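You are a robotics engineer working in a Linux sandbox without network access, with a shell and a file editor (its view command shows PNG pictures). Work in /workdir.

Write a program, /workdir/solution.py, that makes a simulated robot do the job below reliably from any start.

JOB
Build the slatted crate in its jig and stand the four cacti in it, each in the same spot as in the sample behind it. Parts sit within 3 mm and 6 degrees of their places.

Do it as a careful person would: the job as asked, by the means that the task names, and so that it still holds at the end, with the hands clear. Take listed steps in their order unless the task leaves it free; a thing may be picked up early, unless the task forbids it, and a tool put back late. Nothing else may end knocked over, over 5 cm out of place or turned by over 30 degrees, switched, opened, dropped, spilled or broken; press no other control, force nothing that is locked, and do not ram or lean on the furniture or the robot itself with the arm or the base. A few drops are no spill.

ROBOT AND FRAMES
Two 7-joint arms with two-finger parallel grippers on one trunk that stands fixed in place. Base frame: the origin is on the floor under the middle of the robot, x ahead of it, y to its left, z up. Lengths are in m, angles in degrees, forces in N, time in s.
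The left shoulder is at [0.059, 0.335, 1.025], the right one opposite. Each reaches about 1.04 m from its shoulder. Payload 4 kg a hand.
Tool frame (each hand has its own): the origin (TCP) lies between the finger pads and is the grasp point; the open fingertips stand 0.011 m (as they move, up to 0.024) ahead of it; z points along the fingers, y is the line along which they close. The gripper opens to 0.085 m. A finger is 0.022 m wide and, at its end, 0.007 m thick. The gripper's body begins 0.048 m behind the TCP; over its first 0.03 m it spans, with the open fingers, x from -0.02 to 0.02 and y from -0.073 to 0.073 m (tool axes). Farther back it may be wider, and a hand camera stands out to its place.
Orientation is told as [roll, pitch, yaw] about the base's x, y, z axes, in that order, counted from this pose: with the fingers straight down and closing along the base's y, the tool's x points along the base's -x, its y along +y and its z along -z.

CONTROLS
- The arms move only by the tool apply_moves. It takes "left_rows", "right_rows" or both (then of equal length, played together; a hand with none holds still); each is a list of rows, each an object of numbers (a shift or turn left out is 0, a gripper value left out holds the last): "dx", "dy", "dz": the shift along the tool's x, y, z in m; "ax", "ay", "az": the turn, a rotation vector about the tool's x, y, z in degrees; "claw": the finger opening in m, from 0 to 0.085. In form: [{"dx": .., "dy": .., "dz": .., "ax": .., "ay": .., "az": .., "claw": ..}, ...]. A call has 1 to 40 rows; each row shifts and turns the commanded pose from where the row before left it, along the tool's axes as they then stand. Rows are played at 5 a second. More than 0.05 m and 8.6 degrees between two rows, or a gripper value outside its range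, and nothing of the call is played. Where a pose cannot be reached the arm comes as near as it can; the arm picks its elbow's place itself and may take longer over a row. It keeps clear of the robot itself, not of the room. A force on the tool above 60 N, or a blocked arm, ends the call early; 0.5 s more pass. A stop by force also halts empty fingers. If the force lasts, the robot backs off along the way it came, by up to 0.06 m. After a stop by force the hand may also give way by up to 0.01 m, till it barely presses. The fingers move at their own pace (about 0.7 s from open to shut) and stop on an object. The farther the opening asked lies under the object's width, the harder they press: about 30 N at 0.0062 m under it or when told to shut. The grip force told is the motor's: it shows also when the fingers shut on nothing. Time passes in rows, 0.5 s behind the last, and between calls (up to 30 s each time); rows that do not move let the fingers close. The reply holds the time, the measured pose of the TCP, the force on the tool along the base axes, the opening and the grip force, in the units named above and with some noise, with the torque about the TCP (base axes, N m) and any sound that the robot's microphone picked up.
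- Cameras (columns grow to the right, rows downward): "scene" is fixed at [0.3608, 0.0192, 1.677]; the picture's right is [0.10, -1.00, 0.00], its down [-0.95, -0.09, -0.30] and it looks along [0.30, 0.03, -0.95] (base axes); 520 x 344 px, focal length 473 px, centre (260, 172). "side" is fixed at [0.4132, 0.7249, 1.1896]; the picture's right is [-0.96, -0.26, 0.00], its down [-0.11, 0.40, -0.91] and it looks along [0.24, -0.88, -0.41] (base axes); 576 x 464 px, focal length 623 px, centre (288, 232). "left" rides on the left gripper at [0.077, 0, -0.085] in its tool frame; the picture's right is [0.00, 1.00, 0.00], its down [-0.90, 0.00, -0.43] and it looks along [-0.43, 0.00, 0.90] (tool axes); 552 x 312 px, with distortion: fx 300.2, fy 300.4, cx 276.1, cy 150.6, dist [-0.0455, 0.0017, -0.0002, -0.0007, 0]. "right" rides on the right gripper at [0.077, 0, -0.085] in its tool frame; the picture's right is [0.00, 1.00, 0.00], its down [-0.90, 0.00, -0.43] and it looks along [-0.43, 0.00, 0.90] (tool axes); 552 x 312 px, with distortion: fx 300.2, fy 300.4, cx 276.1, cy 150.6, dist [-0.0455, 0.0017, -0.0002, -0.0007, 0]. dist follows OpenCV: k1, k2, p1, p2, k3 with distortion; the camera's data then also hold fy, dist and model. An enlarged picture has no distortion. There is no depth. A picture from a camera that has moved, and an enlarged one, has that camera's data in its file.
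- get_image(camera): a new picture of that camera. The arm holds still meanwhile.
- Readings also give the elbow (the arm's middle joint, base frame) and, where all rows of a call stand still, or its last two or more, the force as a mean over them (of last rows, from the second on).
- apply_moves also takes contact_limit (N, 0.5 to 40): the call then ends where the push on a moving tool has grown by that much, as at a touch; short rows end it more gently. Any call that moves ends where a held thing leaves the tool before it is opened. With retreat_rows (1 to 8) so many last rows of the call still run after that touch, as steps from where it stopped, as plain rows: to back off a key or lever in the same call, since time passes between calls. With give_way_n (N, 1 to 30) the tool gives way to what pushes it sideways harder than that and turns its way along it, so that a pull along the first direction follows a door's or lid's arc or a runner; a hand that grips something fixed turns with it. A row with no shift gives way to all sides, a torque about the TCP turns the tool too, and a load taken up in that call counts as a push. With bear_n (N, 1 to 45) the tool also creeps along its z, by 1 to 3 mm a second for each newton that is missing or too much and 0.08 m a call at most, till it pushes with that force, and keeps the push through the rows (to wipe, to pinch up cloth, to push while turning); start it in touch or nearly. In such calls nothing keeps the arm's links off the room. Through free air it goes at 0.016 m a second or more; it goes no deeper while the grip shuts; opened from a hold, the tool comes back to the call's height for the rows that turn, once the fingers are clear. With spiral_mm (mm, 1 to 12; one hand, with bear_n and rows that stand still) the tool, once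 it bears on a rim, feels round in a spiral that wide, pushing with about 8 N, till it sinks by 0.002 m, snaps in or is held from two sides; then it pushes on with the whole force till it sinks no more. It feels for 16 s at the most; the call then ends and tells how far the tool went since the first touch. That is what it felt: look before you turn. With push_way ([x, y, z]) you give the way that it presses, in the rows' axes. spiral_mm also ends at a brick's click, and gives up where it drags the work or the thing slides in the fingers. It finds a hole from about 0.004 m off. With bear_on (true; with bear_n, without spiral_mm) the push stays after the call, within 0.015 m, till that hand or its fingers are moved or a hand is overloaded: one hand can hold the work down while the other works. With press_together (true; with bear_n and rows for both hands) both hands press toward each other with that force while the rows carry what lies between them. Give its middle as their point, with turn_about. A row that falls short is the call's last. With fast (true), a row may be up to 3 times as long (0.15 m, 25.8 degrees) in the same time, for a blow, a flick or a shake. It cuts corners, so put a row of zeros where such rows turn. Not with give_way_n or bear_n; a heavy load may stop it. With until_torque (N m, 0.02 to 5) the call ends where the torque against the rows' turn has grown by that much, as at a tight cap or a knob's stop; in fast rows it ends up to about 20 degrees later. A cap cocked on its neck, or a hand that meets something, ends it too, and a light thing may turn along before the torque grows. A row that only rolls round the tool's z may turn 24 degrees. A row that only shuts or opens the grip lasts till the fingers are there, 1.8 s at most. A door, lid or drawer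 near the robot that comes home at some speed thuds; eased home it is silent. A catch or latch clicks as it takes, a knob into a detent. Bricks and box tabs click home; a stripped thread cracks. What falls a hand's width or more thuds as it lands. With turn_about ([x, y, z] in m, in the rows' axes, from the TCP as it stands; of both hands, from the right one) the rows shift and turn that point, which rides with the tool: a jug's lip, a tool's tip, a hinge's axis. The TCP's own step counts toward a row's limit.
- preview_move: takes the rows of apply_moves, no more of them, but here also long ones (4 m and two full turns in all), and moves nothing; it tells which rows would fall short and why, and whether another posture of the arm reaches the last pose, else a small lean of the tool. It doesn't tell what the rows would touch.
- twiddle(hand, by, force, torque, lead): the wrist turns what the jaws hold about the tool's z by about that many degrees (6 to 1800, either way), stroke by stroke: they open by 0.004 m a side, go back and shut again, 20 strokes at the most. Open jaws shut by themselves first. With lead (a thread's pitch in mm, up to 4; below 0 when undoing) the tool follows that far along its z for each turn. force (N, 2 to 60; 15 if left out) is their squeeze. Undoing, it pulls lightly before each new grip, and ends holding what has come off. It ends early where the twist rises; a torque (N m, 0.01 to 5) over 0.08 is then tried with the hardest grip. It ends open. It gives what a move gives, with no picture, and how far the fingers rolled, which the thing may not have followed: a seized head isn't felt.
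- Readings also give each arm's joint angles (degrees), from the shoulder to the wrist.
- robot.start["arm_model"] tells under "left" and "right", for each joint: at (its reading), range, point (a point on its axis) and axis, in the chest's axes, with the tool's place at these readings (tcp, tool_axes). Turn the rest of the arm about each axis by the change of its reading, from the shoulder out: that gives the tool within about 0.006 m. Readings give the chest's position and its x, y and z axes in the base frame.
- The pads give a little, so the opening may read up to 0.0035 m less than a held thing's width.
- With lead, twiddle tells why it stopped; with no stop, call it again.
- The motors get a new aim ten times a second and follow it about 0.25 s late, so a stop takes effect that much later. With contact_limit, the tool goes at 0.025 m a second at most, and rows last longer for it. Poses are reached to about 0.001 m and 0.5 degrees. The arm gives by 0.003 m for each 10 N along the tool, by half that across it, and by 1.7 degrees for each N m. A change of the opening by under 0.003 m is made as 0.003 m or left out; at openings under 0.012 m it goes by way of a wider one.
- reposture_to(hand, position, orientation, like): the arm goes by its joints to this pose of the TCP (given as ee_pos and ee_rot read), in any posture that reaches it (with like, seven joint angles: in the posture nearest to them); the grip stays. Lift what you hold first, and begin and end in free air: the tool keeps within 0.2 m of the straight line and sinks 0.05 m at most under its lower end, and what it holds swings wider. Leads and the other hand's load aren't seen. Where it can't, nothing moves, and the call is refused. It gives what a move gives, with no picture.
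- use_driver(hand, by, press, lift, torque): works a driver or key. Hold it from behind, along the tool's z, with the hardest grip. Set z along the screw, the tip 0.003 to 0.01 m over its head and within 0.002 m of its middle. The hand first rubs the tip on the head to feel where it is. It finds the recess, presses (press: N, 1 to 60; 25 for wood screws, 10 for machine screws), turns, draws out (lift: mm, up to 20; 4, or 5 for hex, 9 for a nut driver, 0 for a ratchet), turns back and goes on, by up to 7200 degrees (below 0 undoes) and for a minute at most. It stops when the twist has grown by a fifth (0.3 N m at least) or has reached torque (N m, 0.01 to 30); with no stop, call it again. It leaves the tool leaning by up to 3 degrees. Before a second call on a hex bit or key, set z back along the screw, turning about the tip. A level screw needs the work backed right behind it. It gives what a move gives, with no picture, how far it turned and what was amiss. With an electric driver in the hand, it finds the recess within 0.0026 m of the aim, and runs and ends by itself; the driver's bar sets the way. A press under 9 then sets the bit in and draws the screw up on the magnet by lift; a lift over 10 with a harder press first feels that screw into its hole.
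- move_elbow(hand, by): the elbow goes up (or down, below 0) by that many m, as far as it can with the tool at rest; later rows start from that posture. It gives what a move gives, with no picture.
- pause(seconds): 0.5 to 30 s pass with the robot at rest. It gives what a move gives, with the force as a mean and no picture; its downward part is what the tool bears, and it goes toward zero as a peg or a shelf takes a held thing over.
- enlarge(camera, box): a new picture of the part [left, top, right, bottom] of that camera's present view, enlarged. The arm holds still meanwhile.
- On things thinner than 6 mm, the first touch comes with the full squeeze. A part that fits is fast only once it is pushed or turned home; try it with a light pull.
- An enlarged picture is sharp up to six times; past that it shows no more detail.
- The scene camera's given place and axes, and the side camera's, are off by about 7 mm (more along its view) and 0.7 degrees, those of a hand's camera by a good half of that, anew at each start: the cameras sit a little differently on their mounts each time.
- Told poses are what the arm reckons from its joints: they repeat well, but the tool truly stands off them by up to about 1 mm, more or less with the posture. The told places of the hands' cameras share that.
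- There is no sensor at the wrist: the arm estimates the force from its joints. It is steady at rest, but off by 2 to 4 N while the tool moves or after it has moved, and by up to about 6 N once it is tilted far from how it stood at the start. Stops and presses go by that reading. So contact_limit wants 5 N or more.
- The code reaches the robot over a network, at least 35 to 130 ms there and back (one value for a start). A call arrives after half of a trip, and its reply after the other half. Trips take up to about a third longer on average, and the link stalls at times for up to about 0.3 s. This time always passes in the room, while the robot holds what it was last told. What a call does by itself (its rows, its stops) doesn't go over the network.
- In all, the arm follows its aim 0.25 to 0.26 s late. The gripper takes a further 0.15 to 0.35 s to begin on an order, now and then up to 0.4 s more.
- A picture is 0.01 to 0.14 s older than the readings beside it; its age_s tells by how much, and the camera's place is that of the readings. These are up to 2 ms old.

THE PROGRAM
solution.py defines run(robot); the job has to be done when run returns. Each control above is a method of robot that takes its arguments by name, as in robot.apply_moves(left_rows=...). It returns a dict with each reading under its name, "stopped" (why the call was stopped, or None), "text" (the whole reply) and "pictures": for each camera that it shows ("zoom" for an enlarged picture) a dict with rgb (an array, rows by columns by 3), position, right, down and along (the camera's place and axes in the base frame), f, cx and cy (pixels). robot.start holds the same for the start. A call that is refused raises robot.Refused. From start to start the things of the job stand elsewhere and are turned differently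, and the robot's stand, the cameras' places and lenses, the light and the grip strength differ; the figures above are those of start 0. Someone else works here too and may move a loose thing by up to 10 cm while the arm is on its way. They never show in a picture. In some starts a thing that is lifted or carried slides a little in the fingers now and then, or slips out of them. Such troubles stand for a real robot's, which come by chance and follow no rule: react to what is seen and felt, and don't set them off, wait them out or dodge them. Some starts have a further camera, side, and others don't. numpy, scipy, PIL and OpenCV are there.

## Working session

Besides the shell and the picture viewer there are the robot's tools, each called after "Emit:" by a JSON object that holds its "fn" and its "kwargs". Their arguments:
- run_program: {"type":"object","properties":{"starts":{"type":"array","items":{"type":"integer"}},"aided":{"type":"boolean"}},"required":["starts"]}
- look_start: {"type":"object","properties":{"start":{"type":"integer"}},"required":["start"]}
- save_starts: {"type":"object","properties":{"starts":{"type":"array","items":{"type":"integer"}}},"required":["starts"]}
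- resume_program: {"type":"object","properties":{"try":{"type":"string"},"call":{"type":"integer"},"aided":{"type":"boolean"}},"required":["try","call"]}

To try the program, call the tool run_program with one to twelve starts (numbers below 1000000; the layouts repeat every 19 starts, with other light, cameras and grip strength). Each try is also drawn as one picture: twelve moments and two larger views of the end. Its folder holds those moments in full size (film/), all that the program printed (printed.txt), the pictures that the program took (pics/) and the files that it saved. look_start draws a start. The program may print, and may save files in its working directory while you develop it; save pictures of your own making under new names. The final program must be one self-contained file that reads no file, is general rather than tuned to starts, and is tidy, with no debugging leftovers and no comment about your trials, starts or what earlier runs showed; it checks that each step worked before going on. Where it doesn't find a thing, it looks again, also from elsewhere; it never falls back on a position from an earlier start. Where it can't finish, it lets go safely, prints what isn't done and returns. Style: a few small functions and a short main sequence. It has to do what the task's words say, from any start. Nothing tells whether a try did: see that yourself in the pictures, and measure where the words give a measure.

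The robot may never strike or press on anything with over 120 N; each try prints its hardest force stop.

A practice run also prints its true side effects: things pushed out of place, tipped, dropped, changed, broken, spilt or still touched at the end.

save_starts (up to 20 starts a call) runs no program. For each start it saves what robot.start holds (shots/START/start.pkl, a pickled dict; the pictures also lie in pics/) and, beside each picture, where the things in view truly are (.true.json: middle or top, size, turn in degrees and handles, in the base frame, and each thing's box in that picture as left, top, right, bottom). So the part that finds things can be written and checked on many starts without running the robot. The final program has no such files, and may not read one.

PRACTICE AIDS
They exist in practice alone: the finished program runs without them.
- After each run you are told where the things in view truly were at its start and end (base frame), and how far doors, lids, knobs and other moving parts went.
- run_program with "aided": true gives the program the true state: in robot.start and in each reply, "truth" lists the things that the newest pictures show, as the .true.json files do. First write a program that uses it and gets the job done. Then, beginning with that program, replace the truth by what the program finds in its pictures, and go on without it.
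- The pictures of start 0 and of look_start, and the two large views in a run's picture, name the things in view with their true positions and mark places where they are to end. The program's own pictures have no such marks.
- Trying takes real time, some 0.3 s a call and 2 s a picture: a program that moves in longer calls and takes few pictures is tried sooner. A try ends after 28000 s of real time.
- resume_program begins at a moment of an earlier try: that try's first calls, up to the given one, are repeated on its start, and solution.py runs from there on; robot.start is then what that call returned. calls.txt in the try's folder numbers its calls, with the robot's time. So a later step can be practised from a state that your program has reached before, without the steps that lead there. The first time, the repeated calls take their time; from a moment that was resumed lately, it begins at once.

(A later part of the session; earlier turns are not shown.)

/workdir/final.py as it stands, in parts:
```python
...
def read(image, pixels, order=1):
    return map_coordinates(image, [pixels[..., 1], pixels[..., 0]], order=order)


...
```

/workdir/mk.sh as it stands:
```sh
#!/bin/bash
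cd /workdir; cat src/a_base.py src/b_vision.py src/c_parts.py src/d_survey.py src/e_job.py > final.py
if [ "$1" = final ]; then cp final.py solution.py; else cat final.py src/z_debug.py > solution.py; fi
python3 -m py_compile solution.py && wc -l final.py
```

```bash
cd /workdir && ./mk.sh final && wc -l solution.py && diff solution.py final.py && echo same && awk 'length>120' solution.py | head; python3 -c "import ast;ast.parse(open('solution.py').read())"; grep -n -i -E "truth|debug|pickle|open\(" solution.py | head
```

```text
1652 final.py
1652 solution.py
same
```

Emit:
{"fn": "run_program", "kwargs": {"starts": [220,221,222,223,224,225,226,227,228,229,230,231]}}

```text
start 220: the program ran to its end; ended at 1258 s after 785 calls; force stops 0; side effects: none; picture: runs/064_start220/film.png
truly, at the start (base frame, m): slatted crate side middle [0.726, -0.235, 0.769], turned -90.0 degrees; slatted crate side middle [0.774, -0.235, 0.769], turned -90.0 degrees; eared end slat middle [0.626, 0.181, 0.744], turned -90.0 degrees; eared end slat middle [0.626, 0.145, 0.744], turned -90.0 degrees; eared end slat middle [0.626, 0.109, 0.744], turned -90.0 degrees; eared end slat middle [0.74, 0.181, 0.744], turned -90.0 degrees; eared end slat middle [0.74, 0.145, 0.744], turned -90.0 degrees; eared end slat middle [0.74, 0.109, 0.744], turned -90.0 degrees; big potted barrel cactus middle [0.578, -0.314, 0.76], turned 58.0 degrees; big potted cluster cactus middle [0.86, -0.258, 0.77], turned -117.0 degrees; big potted saguaro cactus middle [0.596, -0.184, 0.777], turned 79.0 degrees; big potted column cactus middle [0.584, -0.251, 0.772], turned -154.0 degrees; dresser shelf middle [0.601, 0.335, 0.748], turned -90.0 degrees; dresser cornice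 middle [0.537, 0.35, 0.739], turned -90.0 degrees; dresser shelf middle [0.659, 0.335, 0.748], turned -90.0 degrees; plate rack middle [0.74, 0.335, 0.787], turned -90.0 degrees
truly, at the end (base frame, m): slatted crate side middle [0.635, -0.041, 0.773], turned 90.0 degrees; slatted crate side middle [0.723, -0.041, 0.773], turned -90.0 degrees; eared end slat middle [0.679, -0.099, 0.795], turned -90.0 degrees; eared end slat middle [0.679, -0.099, 0.776], turned -90.0 degrees; eared end slat middle [0.679, -0.099, 0.757], turned -90.0 degrees; eared end slat middle [0.679, 0.017, 0.795], turned -90.0 degrees; eared end slat middle [0.679, 0.017, 0.776], turned -90.0 degrees; eared end slat middle [0.679, 0.017, 0.757], turned -90.0 degrees; big potted barrel cactus middle [0.662, -0.019, 0.769], turned 60.0 degrees; big potted cluster cactus middle [0.662, -0.063, 0.779], turned -149.0 degrees; big potted saguaro cactus middle [0.696, -0.018, 0.786], turned 3.0 degrees; big potted column cactus middle [0.697, -0.063, 0.781], turned -149.0 degrees; dresser cornice middle [0.537, 0.35, 0.739], turned -90.0 degrees; dresser shelf middle [0.601, 0.335, 0.748], turned -90.0 degrees; dresser shelf middle [0.659, 0.335, 0.748], turned -90.0 degrees; dresser base middle [0.668, 0.525, 0.765], turned -90.0 degrees

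start 221: the program ran to its end; ended at 1284 s after 775 calls; force stops 0; side effects: none; picture: runs/064_start221/film.png
truly, at the start (base frame, m): slatted crate side middle [0.726, -0.185, 0.769], turned -90.0 degrees; slatted crate side middle [0.774, -0.185, 0.769], turned -90.0 degrees; eared end slat middle [0.626, 0.231, 0.744], turned -90.0 degrees; eared end slat middle [0.626, 0.195, 0.744], turned -90.0 degrees; eared end slat middle [0.626, 0.159, 0.744], turned -90.0 degrees; eared end slat middle [0.74, 0.231, 0.744], turned -90.0 degrees; eared end slat middle [0.74, 0.195, 0.744], turned -90.0 degrees; eared end slat middle [0.74, 0.159, 0.744], turned -90.0 degrees; big potted barrel cactus middle [0.528, 0.078, 0.76], turned 15.0 degrees; big potted cluster cactus middle [0.812, -0.24, 0.77], turned 93.0 degrees; big potted saguaro cactus middle [0.684, -0.217, 0.777], turned -132.0 degrees; big potted column cactus middle [0.552, -0.102, 0.772], turned 99.0 degrees; dresser shelf middle [0.601, 0.385, 0.748], turned -90.0 degrees; dresser cornice middle [0.537, 0.4, 0.739], turned -90.0 degrees; dresser shelf middle [0.659, 0.385, 0.748], turned -90.0 degrees; plate rack middle [0.74, 0.385, 0.787], turned -90.0 degrees
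truly, at the end (base frame, m): slatted crate side middle [0.635, 0.009, 0.773], turned 90.0 degrees; slatted crate side middle [0.723, 0.009, 0.773], turned -90.0 degrees; eared end slat middle [0.679, -0.049, 0.795], turned -90.0 degrees; eared end slat middle [0.679, -0.049, 0.776], turned -90.0 degrees; eared end slat middle [0.678, -0.049, 0.757], turned -90.0 degrees; eared end slat middle [0.679, 0.067, 0.795], turned -90.0 degrees; eared end slat middle [0.679, 0.067, 0.776], turned -90.0 degrees; eared end slat middle [0.679, 0.067, 0.757], turned -90.0 degrees; big potted barrel cactus middle [0.661, 0.033, 0.769], turned -5.0 degrees; big potted cluster cactus middle [0.661, -0.013, 0.779], turned 83.0 degrees; big potted saguaro cactus middle [0.697, 0.032, 0.786], turned 177.0 degrees; big potted column cactus middle [0.696, -0.014, 0.781], turned 94.0 degrees; dresser cornice middle [0.537, 0.4, 0.739], turned -90.0 degrees; dresser shelf middle [0.601, 0.385, 0.748], turned -90.0 degrees; dresser shelf middle [0.659, 0.385, 0.748], turned -90.0 degrees; plate rack middle [0.74, 0.385, 0.787], turned -90.0 degrees
end slat: it slipped out of the fingers

start 222: the program ran to its end; ended at 1839 s after 1127 calls; force stops 0; side effects: none; picture: runs/064_start222/film.png
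truly, at the start (base frame, m): slatted crate side middle [0.726, -0.135, 0.769], turned -90.0 degrees; slatted crate side middle [0.774, -0.135, 0.769], turned -90.0 degrees; eared end slat middle [0.626, 0.281, 0.744], turned -90.0 degrees; eared end slat middle [0.626, 0.245, 0.744], turned -90.0 degrees; eared end slat middle [0.626, 0.209, 0.744], turned -90.0 degrees; eared end slat middle [0.74, 0.281, 0.744], turned -90.0 degrees; eared end slat middle [0.74, 0.245, 0.744], turned -90.0 degrees; eared end slat middle [0.74, 0.209, 0.744], turned -90.0 degrees; big potted barrel cactus middle [0.578, -0.056, 0.76], turned -24.0 degrees; big potted cluster cactus middle [0.629, -0.205, 0.77], turned 1.0 degrees; big potted saguaro cactus middle [0.818, -0.124, 0.777], turned -106.0 degrees; big potted column cactus middle [0.758, -0.246, 0.772], turned -147.0 degrees; dresser shelf middle [0.601, 0.435, 0.748], turned -90.0 degrees; dresser cornice middle [0.537, 0.45, 0.739], turned -90.0 degrees; dresser shelf middle [0.659, 0.435, 0.748], turned -90.0 degrees; plate rack middle [0.74, 0.435, 0.787], turned -90.0 degrees
truly, at the end (base frame, m): slatted crate side middle [0.635, 0.06, 0.773], turned 90.0 degrees; slatted crate side middle [0.723, 0.06, 0.773], turned -90.0 degrees; eared end slat middle [0.678, 0.002, 0.795], turned -89.0 degrees; eared end slat middle [0.679, 0.002, 0.776], turned -89.0 degrees; eared end slat middle [0.679, 0.002, 0.757], turned -89.0 degrees; eared end slat middle [0.679, 0.118, 0.795], turned -89.0 degrees; eared end slat middle [0.679, 0.118, 0.776], turned -89.0 degrees; eared end slat middle [0.679, 0.118, 0.757], turned -89.0 degrees; big potted barrel cactus middle [0.662, 0.083, 0.769], turned 174.0 degrees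; big potted cluster cactus middle [0.661, 0.037, 0.779], turned 5.0 degrees; big potted saguaro cactus middle [0.695, 0.083, 0.786], turned -177.0 degrees; big potted column cactus middle [0.697, 0.036, 0.781], turned -153.0 degrees; dresser cornice middle [0.537, 0.45, 0.739], turned -90.0 degrees; dresser shelf middle [0.601, 0.435, 0.748], turned -90.0 degrees; dresser shelf middle [0.659, 0.435, 0.748], turned -90.0 degrees; plate rack middle [0.74, 0.435, 0.787], turned -90.0 degrees
end slat: it slipped out of the fingers
barrel cactus: it slipped out of the fingers
barrel cactus: it is not where it was seen
barrel cactus: it has turned too far in the fingers
barrel cactus: it is not where it was seen

start 223: the program ran to its end; ended at 1238 s after 750 calls; force stops 0; side effects: none; picture: runs/064_start223/film.png
truly, at the start (base frame, m): slatted crate side middle [0.727, -0.185, 0.769], turned -90.0 degrees; slatted crate side middle [0.775, -0.185, 0.769], turned -90.0 degrees; eared end slat middle [0.626, 0.231, 0.744], turned -90.0 degrees; eared end slat middle [0.626, 0.195, 0.744], turned -90.0 degrees; eared end slat middle [0.626, 0.159, 0.744], turned -90.0 degrees; eared end slat middle [0.74, 0.231, 0.744], turned -90.0 degrees; eared end slat middle [0.74, 0.195, 0.744], turned -90.0 degrees; eared end slat middle [0.74, 0.159, 0.744], turned -90.0 degrees; big potted barrel cactus middle [0.683, -0.199, 0.76], turned -130.0 degrees; big potted cluster cactus middle [0.687, -0.108, 0.77], turned 166.0 degrees; big potted saguaro cactus middle [0.765, -0.073, 0.777], turned -170.0 degrees; big potted column cactus middle [0.555, 0.096, 0.772], turned 87.0 degrees; dresser shelf middle [0.601, 0.385, 0.748], turned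 -90.0 degrees; dresser cornice middle [0.537, 0.4, 0.739], turned -90.0 degrees; dresser shelf middle [0.659, 0.385, 0.748], turned -90.0 degrees; plate rack middle [0.74, 0.385, 0.787], turned -90.0 degrees
truly, at the end (base frame, m): slatted crate side middle [0.635, 0.01, 0.773], turned 90.0 degrees; slatted crate side middle [0.723, 0.01, 0.773], turned -90.0 degrees; eared end slat middle [0.678, -0.049, 0.795], turned -90.0 degrees; eared end slat middle [0.678, -0.049, 0.776], turned -90.0 degrees; eared end slat middle [0.679, -0.049, 0.757], turned -90.0 degrees; eared end slat middle [0.678, 0.068, 0.795], turned -90.0 degrees; eared end slat middle [0.678, 0.067, 0.776], turned -90.0 degrees; eared end slat middle [0.679, 0.067, 0.757], turned -90.0 degrees; big potted barrel cactus middle [0.662, 0.033, 0.769], turned -114.0 degrees; big potted cluster cactus middle [0.661, -0.014, 0.779], turned 175.0 degrees; big potted saguaro cactus middle [0.697, 0.033, 0.786], turned -178.0 degrees; big potted column cactus middle [0.696, -0.013, 0.781], turned 100.0 degrees; dresser cornice middle [0.537, 0.4, 0.739], turned -90.0 degrees; dresser shelf middle [0.601, 0.385, 0.748], turned -90.0 degrees; dresser shelf middle [0.659, 0.385, 0.748], turned -90.0 degrees; plate rack middle [0.74, 0.385, 0.787], turned -90.0 degrees

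start 224: the program ran to its end; ended at 1270 s after 750 calls; force stops 0; side effects: none; picture: runs/064_start224/film.png
truly, at the start (base frame, m): slatted crate side middle [0.726, -0.185, 0.769], turned -90.0 degrees; slatted crate side middle [0.774, -0.185, 0.769], turned -90.0 degrees; eared end slat middle [0.626, 0.231, 0.744], turned -90.0 degrees; eared end slat middle [0.626, 0.195, 0.744], turned -90.0 degrees; eared end slat middle [0.626, 0.159, 0.744], turned -90.0 degrees; eared end slat middle [0.74, 0.231, 0.744], turned -90.0 degrees; eared end slat middle [0.74, 0.195, 0.744], turned -90.0 degrees; eared end slat middle [0.74, 0.159, 0.744], turned -90.0 degrees; big potted barrel cactus middle [0.928, -0.159, 0.76], turned -101.0 degrees; big potted cluster cactus middle [0.513, 0.076, 0.77], turned -86.0 degrees; big potted saguaro cactus middle [0.623, -0.14, 0.777], turned 108.0 degrees; big potted column cactus middle [0.749, -0.29, 0.772], turned 38.0 degrees; dresser shelf middle [0.601, 0.385, 0.748], turned -90.0 degrees; dresser cornice middle [0.537, 0.4, 0.739], turned -90.0 degrees; dresser shelf middle [0.659, 0.385, 0.748], turned -90.0 degrees; plate rack middle [0.74, 0.385, 0.787], turned -90.0 degrees
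truly, at the end (base frame, m): slatted crate side middle [0.635, 0.009, 0.773], turned 90.0 degrees; slatted crate side middle [0.723, 0.009, 0.773], turned -90.0 degrees; eared end slat middle [0.679, -0.049, 0.795], turned -90.0 degrees; eared end slat middle [0.679, -0.049, 0.776], turned -90.0 degrees; eared end slat middle [0.679, -0.049, 0.757], turned -90.0 degrees; eared end slat middle [0.679, 0.067, 0.795], turned -90.0 degrees; eared end slat middle [0.679, 0.067, 0.776], turned -90.0 degrees; eared end slat middle [0.679, 0.067, 0.757], turned -90.0 degrees; big potted barrel cactus middle [0.662, 0.031, 0.769], turned -138.0 degrees; big potted cluster cactus middle [0.662, -0.014, 0.779], turned -112.0 degrees; big potted saguaro cactus middle [0.696, 0.033, 0.786], turned 148.0 degrees; big potted column cactus middle [0.696, -0.013, 0.781], turned -6.0 degrees; dresser cornice middle [0.537, 0.4, 0.739], turned -90.0 degrees; dresser shelf middle [0.601, 0.385, 0.748], turned -90.0 degrees; dresser shelf middle [0.659, 0.385, 0.748], turned -90.0 degrees; plate rack middle [0.74, 0.385, 0.787], turned -90.0 degrees

start 225: the program ran to its end; ended at 1292 s after 775 calls; force stops 0; side effects: none; picture: runs/064_start225/film.png
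truly, at the start (base frame, m): slatted crate side middle [0.726, -0.135, 0.769], turned -90.0 degrees; slatted crate side middle [0.774, -0.135, 0.769], turned -90.0 degrees; eared end slat middle [0.626, 0.281, 0.744], turned -90.0 degrees; eared end slat middle [0.626, 0.245, 0.744], turned -90.0 degrees; eared end slat middle [0.626, 0.209, 0.744], turned -90.0 degrees; eared end slat middle [0.74, 0.281, 0.744], turned -90.0 degrees; eared end slat middle [0.74, 0.245, 0.744], turned -90.0 degrees; eared end slat middle [0.74, 0.209, 0.744], turned -90.0 degrees; big potted barrel cactus middle [0.577, 0.111, 0.76], turned 159.0 degrees; big potted cluster cactus middle [0.597, -0.006, 0.77], turned -15.0 degrees; big potted saguaro cactus middle [0.582, -0.21, 0.777], turned 175.0 degrees; big potted column cactus middle [0.624, -0.123, 0.772], turned -45.0 degrees; dresser cornice middle [0.537, 0.45, 0.739], turned -90.0 degrees; dresser shelf middle [0.601, 0.435, 0.748], turned -90.0 degrees; dresser shelf middle [0.659, 0.435, 0.748], turned -90.0 degrees; crate floor middle [0.678, 0.06, 0.742], turned -90.0 degrees
truly, at the end (base frame, m): slatted crate side middle [0.634, 0.059, 0.773], turned 90.0 degrees; slatted crate side middle [0.723, 0.059, 0.773], turned -90.0 degrees; eared end slat middle [0.679, 0.001, 0.795], turned -90.0 degrees; eared end slat middle [0.679, 0.001, 0.776], turned -90.0 degrees; eared end slat middle [0.679, 0.001, 0.757], turned -90.0 degrees; eared end slat middle [0.679, 0.117, 0.795], turned -90.0 degrees; eared end slat middle [0.679, 0.117, 0.776], turned -90.0 degrees; eared end slat middle [0.679, 0.117, 0.757], turned -90.0 degrees; big potted barrel cactus middle [0.662, 0.082, 0.769], turned 168.0 degrees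; big potted cluster cactus middle [0.66, 0.035, 0.779], turned -55.0 degrees; big potted saguaro cactus middle [0.697, 0.081, 0.786], turned -179.0 degrees; big potted column cactus middle [0.697, 0.036, 0.781], turned -31.0 degrees; dresser cornice middle [0.537, 0.45, 0.739], turned -90.0 degrees; dresser shelf middle [0.601, 0.435, 0.748], turned -90.0 degrees; dresser shelf middle [0.659, 0.435, 0.748], turned -90.0 degrees; plate rack middle [0.74, 0.435, 0.787], turned -90.0 degrees
end slat: it slipped out of the fingers

start 226: the program ran to its end; ended at 1492 s after 880 calls; force stops 0; side effects: none; picture: runs/064_start226/film.png
truly, at the start (base frame, m): slatted crate side middle [0.726, -0.185, 0.769], turned -90.0 degrees; slatted crate side middle [0.774, -0.185, 0.769], turned -90.0 degrees; eared end slat middle [0.626, 0.231, 0.744], turned -90.0 degrees; eared end slat middle [0.626, 0.195, 0.744], turned -90.0 degrees; eared end slat middle [0.626, 0.159, 0.744], turned -90.0 degrees; eared end slat middle [0.74, 0.231, 0.744], turned -90.0 degrees; eared end slat middle [0.74, 0.195, 0.744], turned -90.0 degrees; eared end slat middle [0.74, 0.159, 0.744], turned -90.0 degrees; big potted barrel cactus middle [0.522, 0.11, 0.76], turned -137.0 degrees; big potted cluster cactus middle [0.553, 0.047, 0.77], turned 49.0 degrees; big potted saguaro cactus middle [0.526, -0.251, 0.777], turned 61.0 degrees; big potted column cactus middle [0.752, 0.124, 0.772], turned -172.0 degrees; dresser cornice middle [0.537, 0.4, 0.739], turned -90.0 degrees; dresser shelf middle [0.601, 0.385, 0.748], turned -90.0 degrees; crate floor middle [0.678, 0.01, 0.742], turned -90.0 degrees; dresser shelf middle [0.659, 0.385, 0.748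], turned -90.0 degrees
truly, at the end (base frame, m): slatted crate side middle [0.634, 0.009, 0.773], turned 90.0 degrees; slatted crate side middle [0.722, 0.009, 0.773], turned -90.0 degrees; eared end slat middle [0.679, -0.049, 0.795], turned -90.0 degrees; eared end slat middle [0.679, -0.049, 0.776], turned -90.0 degrees; eared end slat middle [0.677, -0.049, 0.757], turned -90.0 degrees; eared end slat middle [0.679, 0.067, 0.795], turned -90.0 degrees; eared end slat middle [0.679, 0.067, 0.776], turned -90.0 degrees; eared end slat middle [0.678, 0.067, 0.757], turned -90.0 degrees; big potted barrel cactus middle [0.66, 0.033, 0.769], turned -135.0 degrees; big potted cluster cactus middle [0.66, -0.014, 0.779], turned 63.0 degrees; big potted saguaro cactus middle [0.696, 0.031, 0.786], turned 2.0 degrees; big potted column cactus middle [0.694, -0.015, 0.781], turned 178.0 degrees; dresser cornice middle [0.537, 0.4, 0.739], turned -90.0 degrees; dresser shelf middle [0.601, 0.385, 0.748], turned -90.0 degrees; dresser shelf middle [0.659, 0.385, 0.748], turned -90.0 degrees; plate rack middle [0.74, 0.385, 0.787], turned -90.0 degrees
end slat: it slipped out of the fingers
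end slat: it slipped out of the fingers

start 227: the program ran to its end; ended at 2287 s after 1678 calls; force stops 0; side effects: none; picture: runs/064_start227/film.png
truly, at the start (base frame, m): slatted crate side middle [0.727, -0.185, 0.769], turned -90.0 degrees; slatted crate side middle [0.775, -0.185, 0.769], turned -90.0 degrees; eared end slat middle [0.626, 0.231, 0.744], turned -90.0 degrees; eared end slat middle [0.626, 0.195, 0.744], turned -90.0 degrees; eared end slat middle [0.626, 0.159, 0.744], turned -90.0 degrees; eared end slat middle [0.74, 0.231, 0.744], turned -90.0 degrees; eared end slat middle [0.74, 0.195, 0.744], turned -90.0 degrees; eared end slat middle [0.74, 0.159, 0.744], turned -90.0 degrees; big potted barrel cactus middle [0.592, -0.002, 0.76], turned 48.0 degrees; big potted cluster cactus middle [0.536, 0.066, 0.77], turned -166.0 degrees; big potted saguaro cactus middle [0.564, -0.233, 0.777], turned 81.0 degrees; big potted column cactus middle [0.679, -0.159, 0.772], turned 120.0 degrees; dresser shelf middle [0.601, 0.385, 0.748], turned -90.0 degrees; dresser cornice middle [0.537, 0.4, 0.739], turned -90.0 degrees; dresser shelf middle [0.659, 0.385, 0.748], turned -90.0 degrees; plate rack middle [0.74, 0.385, 0.787], turned -90.0 degrees
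truly, at the end (base frame, m): slatted crate side middle [0.634, 0.01, 0.773], turned 90.0 degrees; slatted crate side middle [0.723, 0.01, 0.773], turned -90.0 degrees; eared end slat middle [0.679, -0.048, 0.795], turned -90.0 degrees; eared end slat middle [0.678, -0.048, 0.776], turned -90.0 degrees; eared end slat middle [0.679, -0.048, 0.758], turned -90.0 degrees; eared end slat middle [0.679, 0.067, 0.776], turned -90.0 degrees; eared end slat middle [0.686, 0.086, 0.745], turned -90.0 degrees; eared end slat middle [0.679, 0.067, 0.757], turned -90.0 degrees; big potted barrel cactus middle [0.592, -0.002, 0.76], turned 48.0 degrees; big potted cluster cactus middle [0.536, 0.066, 0.77], turned -166.0 degrees; big potted saguaro cactus middle [0.564, -0.233, 0.777], turned 81.0 degrees; big potted column cactus middle [0.679, -0.159, 0.772], turned 120.0 degrees; dresser cornice middle [0.537, 0.4, 0.739], turned -90.0 degrees; dresser shelf middle [0.601, 0.385, 0.748], turned -90.0 degrees; dresser shelf middle [0.659, 0.385, 0.748], turned -90.0 degrees; plate rack middle [0.74, 0.385, 0.787], turned -90.0 degrees
end slat: it slipped out of the fingers
end slat: it is not where it was seen
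end slat: there is no room to take it
end slat: there is no room to take it
end slat: there is no room to take it
end slat: there is no room to take it
end slat: there is no room to take it
end slat: there is no room to take it
end slat: there is no room to take it
end slat: there is no room to take it
end slat: there is no room to take it
end slat: there is no room to take it
end slat: there is no room to take it
end slat: there is no room to take it
end slat: there is no room to take it
end slat: there is no room to take it
end slat: there is no room to take it
end slat: there is no room to take it
end slat: there is no room to take it
end slat: there is no room to take it
end slat: there is no room to take it
end slat: there is no room to take it
end slat: there is no room to take it
Stopped, as the end slat could not be put in its place. Not done: end slat, barrel cactus, column cactus, cluster cactus, saguaro cactus.

start 228: the program ran to its end; ended at 1246 s after 748 calls; force stops 0; side effects: none; picture: runs/064_start228/film.png
truly, at the start (base frame, m): slatted crate side middle [0.726, -0.185, 0.769], turned -90.0 degrees; slatted crate side middle [0.774, -0.185, 0.769], turned -90.0 degrees; eared end slat middle [0.626, 0.231, 0.744], turned -90.0 degrees; eared end slat middle [0.626, 0.195, 0.744], turned -90.0 degrees; eared end slat middle [0.626, 0.159, 0.744], turned -90.0 degrees; eared end slat middle [0.74, 0.231, 0.744], turned -90.0 degrees; eared end slat middle [0.74, 0.195, 0.744], turned -90.0 degrees; eared end slat middle [0.74, 0.159, 0.744], turned -90.0 degrees; big potted barrel cactus middle [0.558, -0.084, 0.76], turned -106.0 degrees; big potted cluster cactus middle [0.678, -0.165, 0.77], turned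 129.0 degrees; big potted saguaro cactus middle [0.88, -0.152, 0.777], turned -108.0 degrees; big potted column cactus middle [0.685, -0.226, 0.772], turned 46.0 degrees; crate floor middle [0.678, 0.01, 0.742], turned -90.0 degrees; dresser cornice middle [0.537, 0.4, 0.739], turned -90.0 degrees; dresser shelf middle [0.601, 0.385, 0.748], turned -90.0 degrees; dresser shelf middle [0.659, 0.385, 0.748], turned -90.0 degrees
truly, at the end (base frame, m): slatted crate side middle [0.635, 0.01, 0.773], turned 90.0 degrees; slatted crate side middle [0.723, 0.01, 0.773], turned -90.0 degrees; eared end slat middle [0.679, -0.049, 0.795], turned -90.0 degrees; eared end slat middle [0.679, -0.049, 0.776], turned -90.0 degrees; eared end slat middle [0.679, -0.049, 0.757], turned -90.0 degrees; eared end slat middle [0.679, 0.068, 0.795], turned -90.0 degrees; eared end slat middle [0.679, 0.068, 0.776], turned -90.0 degrees; eared end slat middle [0.679, 0.068, 0.757], turned -90.0 degrees; big potted barrel cactus middle [0.661, 0.034, 0.769], turned -84.0 degrees; big potted cluster cactus middle [0.662, -0.014, 0.779], turned 140.0 degrees; big potted saguaro cactus middle [0.697, 0.032, 0.786], turned 149.0 degrees; big potted column cactus middle [0.696, -0.014, 0.781], turned 50.0 degrees; dresser cornice middle [0.537, 0.4, 0.739], turned -90.0 degrees; dresser shelf middle [0.601, 0.385, 0.748], turned -90.0 degrees; dresser shelf middle [0.659, 0.385, 0.748], turned -90.0 degrees; plate rack middle [0.74, 0.385, 0.787], turned -90.0 degrees

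start 229: the program ran to its end; ended at 1243 s after 777 calls; force stops 0; side effects: none; picture: runs/064_start229/film.png
truly, at the start (base frame, m): slatted crate side middle [0.727, -0.285, 0.769], turned -90.0 degrees; slatted crate side middle [0.775, -0.285, 0.769], turned -90.0 degrees; eared end slat middle [0.626, 0.131, 0.744], turned -90.0 degrees; eared end slat middle [0.626, 0.095, 0.744], turned -90.0 degrees; eared end slat middle [0.626, 0.059, 0.744], turned -90.0 degrees; eared end slat middle [0.74, 0.131, 0.744], turned -90.0 degrees; eared end slat middle [0.74, 0.095, 0.744], turned -90.0 degrees; eared end slat middle [0.74, 0.059, 0.744], turned -90.0 degrees; big potted barrel cactus middle [0.543, -0.143, 0.76], turned -61.0 degrees; big potted cluster cactus middle [0.539, -0.093, 0.77], turned -15.0 degrees; big potted saguaro cactus middle [0.893, -0.32, 0.777], turned -150.0 degrees; big potted column cactus middle [0.526, -0.022, 0.772], turned 58.0 degrees; dresser cornice middle [0.537, 0.3, 0.739], turned -90.0 degrees; dresser shelf middle [0.601, 0.285, 0.748], turned -90.0 degrees; dresser shelf middle [0.659, 0.285, 0.748], turned -90.0 degrees; plate rack middle [0.74, 0.285, 0.787], turned -90.0 degrees
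truly, at the end (base frame, m): slatted crate side middle [0.634, -0.09, 0.773], turned 90.0 degrees; slatted crate side middle [0.722, -0.09, 0.773], turned -90.0 degrees; eared end slat middle [0.678, -0.147, 0.795], turned -90.0 degrees; eared end slat middle [0.677, -0.147, 0.776], turned -90.0 degrees; eared end slat middle [0.678, -0.148, 0.757], turned -90.0 degrees; eared end slat middle [0.678, -0.032, 0.795], turned -90.0 degrees; eared end slat middle [0.678, -0.032, 0.776], turned -90.0 degrees; eared end slat middle [0.678, -0.032, 0.757], turned -90.0 degrees; big potted barrel cactus middle [0.661, -0.067, 0.769], turned -63.0 degrees; big potted cluster cactus middle [0.66, -0.112, 0.779], turned -2.0 degrees; big potted saguaro cactus middle [0.695, -0.066, 0.786], turned 151.0 degrees; big potted column cactus middle [0.695, -0.113, 0.781], turned 46.0 degrees; dresser cornice middle [0.537, 0.3, 0.739], turned -90.0 degrees; dresser shelf middle [0.601, 0.285, 0.748], turned -90.0 degrees; dresser base middle [0.668, 0.475, 0.765], turned -90.0 degrees; dresser shelf middle [0.659, 0.285, 0.748], turned -90.0 degrees

start 230: the program ran to its end; ended at 4629 s after 2304 calls; force stops 0; side effects: none; picture: runs/064_start230/film.png
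truly, at the start (base frame, m): slatted crate side middle [0.726, -0.185, 0.769], turned -90.0 degrees; slatted crate side middle [0.774, -0.185, 0.769], turned -90.0 degrees; eared end slat middle [0.626, 0.231, 0.744], turned -90.0 degrees; eared end slat middle [0.626, 0.195, 0.744], turned -90.0 degrees; eared end slat middle [0.626, 0.159, 0.744], turned -90.0 degrees; eared end slat middle [0.74, 0.231, 0.744], turned -90.0 degrees; eared end slat middle [0.74, 0.195, 0.744], turned -90.0 degrees; eared end slat middle [0.74, 0.159, 0.744], turned -90.0 degrees; big potted barrel cactus middle [0.522, -0.072, 0.76], turned -165.0 degrees; big potted cluster cactus middle [0.744, 0.125, 0.77], turned -147.0 degrees; big potted saguaro cactus middle [0.869, -0.12, 0.777], turned -65.0 degrees; big potted column cactus middle [0.623, -0.227, 0.772], turned 62.0 degrees; crate floor middle [0.678, 0.01, 0.742], turned -90.0 degrees; dresser cornice middle [0.537, 0.4, 0.739], turned -90.0 degrees; dresser shelf middle [0.601, 0.385, 0.748], turned -90.0 degrees; dresser shelf middle [0.659, 0.385, 0.748], turned -90.0 degrees
truly, at the end (base frame, m): slatted crate side middle [0.589, -0.013, 0.742], turned 84.0 degrees; slatted crate side middle [0.636, 0.011, 0.782], turned -90.0 degrees; eared end slat middle [0.626, 0.231, 0.744], turned -90.0 degrees; eared end slat middle [0.626, 0.195, 0.744], turned -90.0 degrees; eared end slat middle [0.626, 0.159, 0.744], turned -90.0 degrees; eared end slat middle [0.74, 0.231, 0.744], turned -90.0 degrees; eared end slat middle [0.74, 0.195, 0.744], turned -90.0 degrees; eared end slat middle [0.74, 0.159, 0.744], turned -90.0 degrees; big potted barrel cactus middle [0.543, -0.17, 0.76], turned -158.0 degrees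; big potted cluster cactus middle [0.744, 0.125, 0.77], turned -147.0 degrees; big potted saguaro cactus middle [0.869, -0.12, 0.777], turned -65.0 degrees; big potted column cactus middle [0.623, -0.227, 0.772], turned 62.0 degrees; dresser cornice middle [0.537, 0.4, 0.739], turned -90.0 degrees; dresser shelf middle [0.601, 0.385, 0.748], turned -90.0 degrees; dresser shelf middle [0.659, 0.385, 0.748], turned -90.0 degrees; plate rack middle [0.74, 0.385, 0.787], turned -90.0 degrees
side: it slipped out of the fingers
side: it is not where it was seen
side: the fingers did not get hold of it
side: the fingers did not get hold of it
side: it slipped out of the fingers
side: it cannot be made out clearly
side: it will not go in
side: it is not where it was seen
side: the fingers did not get hold of it
side: the fingers did not get hold of it
side: the fingers did not get hold of it
side: the fingers did not get hold of it
side: the fingers did not get hold of it
side: the fingers did not get hold of it
side: there is no room to take it
side: there is no room to take it
side: there is no room to take it
side: there is no room to take it
side: there is no room to take it
side: there is no room to take it
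side: there is no room to take it
side: there is no room to take it
side: there is no room to take it
side: there is no room to take it
side: there is no room to take it
side: there is no room to take it
side: there is no room to take it
side: there is no room to take it
side: there is no room to take it
side: there is no room to take it
side: there is no room to take it
side: there is no room to take it
side: there is no room to take it
Stopped, as the side could not be put in its place. Not done: side, end slat, end slat, end slat, end slat, end slat, end slat, barrel cactus, column cactus, cluster cactus, saguaro cactus.

start 231: the program ran to its end; ended at 1254 s after 775 calls; force stops 0; side effects: none; picture: runs/064_start231/film.png
truly, at the start (base frame, m): slatted crate side middle [0.726, -0.135, 0.769], turned -90.0 degrees; slatted crate side middle [0.774, -0.135, 0.769], turned -90.0 degrees; eared end slat middle [0.626, 0.281, 0.744], turned -90.0 degrees; eared end slat middle [0.626, 0.245, 0.744], turned -90.0 degrees; eared end slat middle [0.626, 0.209, 0.744], turned -90.0 degrees; eared end slat middle [0.74, 0.281, 0.744], turned -90.0 degrees; eared end slat middle [0.74, 0.245, 0.744], turned -90.0 degrees; eared end slat middle [0.74, 0.209, 0.744], turned -90.0 degrees; big potted barrel cactus middle [0.529, -0.147, 0.76], turned -141.0 degrees; big potted cluster cactus middle [0.644, -0.049, 0.77], turned -152.0 degrees; big potted saguaro cactus middle [0.528, 0.031, 0.777], turned -56.0 degrees; big potted column cactus middle [0.521, 0.161, 0.772], turned -138.0 degrees; dresser cornice middle [0.537, 0.45, 0.739], turned -90.0 degrees; dresser shelf middle [0.601, 0.435, 0.748], turned -90.0 degrees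; dresser shelf middle [0.659, 0.435, 0.748], turned -90.0 degrees; plate rack middle [0.74, 0.435, 0.787], turned -90.0 degrees
truly, at the end (base frame, m): slatted crate side middle [0.634, 0.06, 0.773], turned 90.0 degrees; slatted crate side middle [0.723, 0.06, 0.773], turned -90.0 degrees; eared end slat middle [0.678, 0.002, 0.795], turned -90.0 degrees; eared end slat middle [0.678, 0.002, 0.776], turned -90.0 degrees; eared end slat middle [0.679, 0.002, 0.757], turned -90.0 degrees; eared end slat middle [0.679, 0.118, 0.795], turned -90.0 degrees; eared end slat middle [0.678, 0.118, 0.776], turned -90.0 degrees; eared end slat middle [0.678, 0.118, 0.757], turned -90.0 degrees; big potted barrel cactus middle [0.661, 0.083, 0.769], turned -122.0 degrees; big potted cluster cactus middle [0.662, 0.037, 0.779], turned -91.0 degrees; big potted saguaro cactus middle [0.696, 0.082, 0.786], turned -29.0 degrees; big potted column cactus middle [0.695, 0.037, 0.781], turned -105.0 degrees; dresser cornice middle [0.537, 0.45, 0.739], turned -90.0 degrees; dresser shelf middle [0.601, 0.435, 0.748], turned -90.0 degrees; dresser shelf middle [0.659, 0.435, 0.748], turned -90.0 degrees; plate rack middle [0.74, 0.435, 0.787], turned -90.0 degrees
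```

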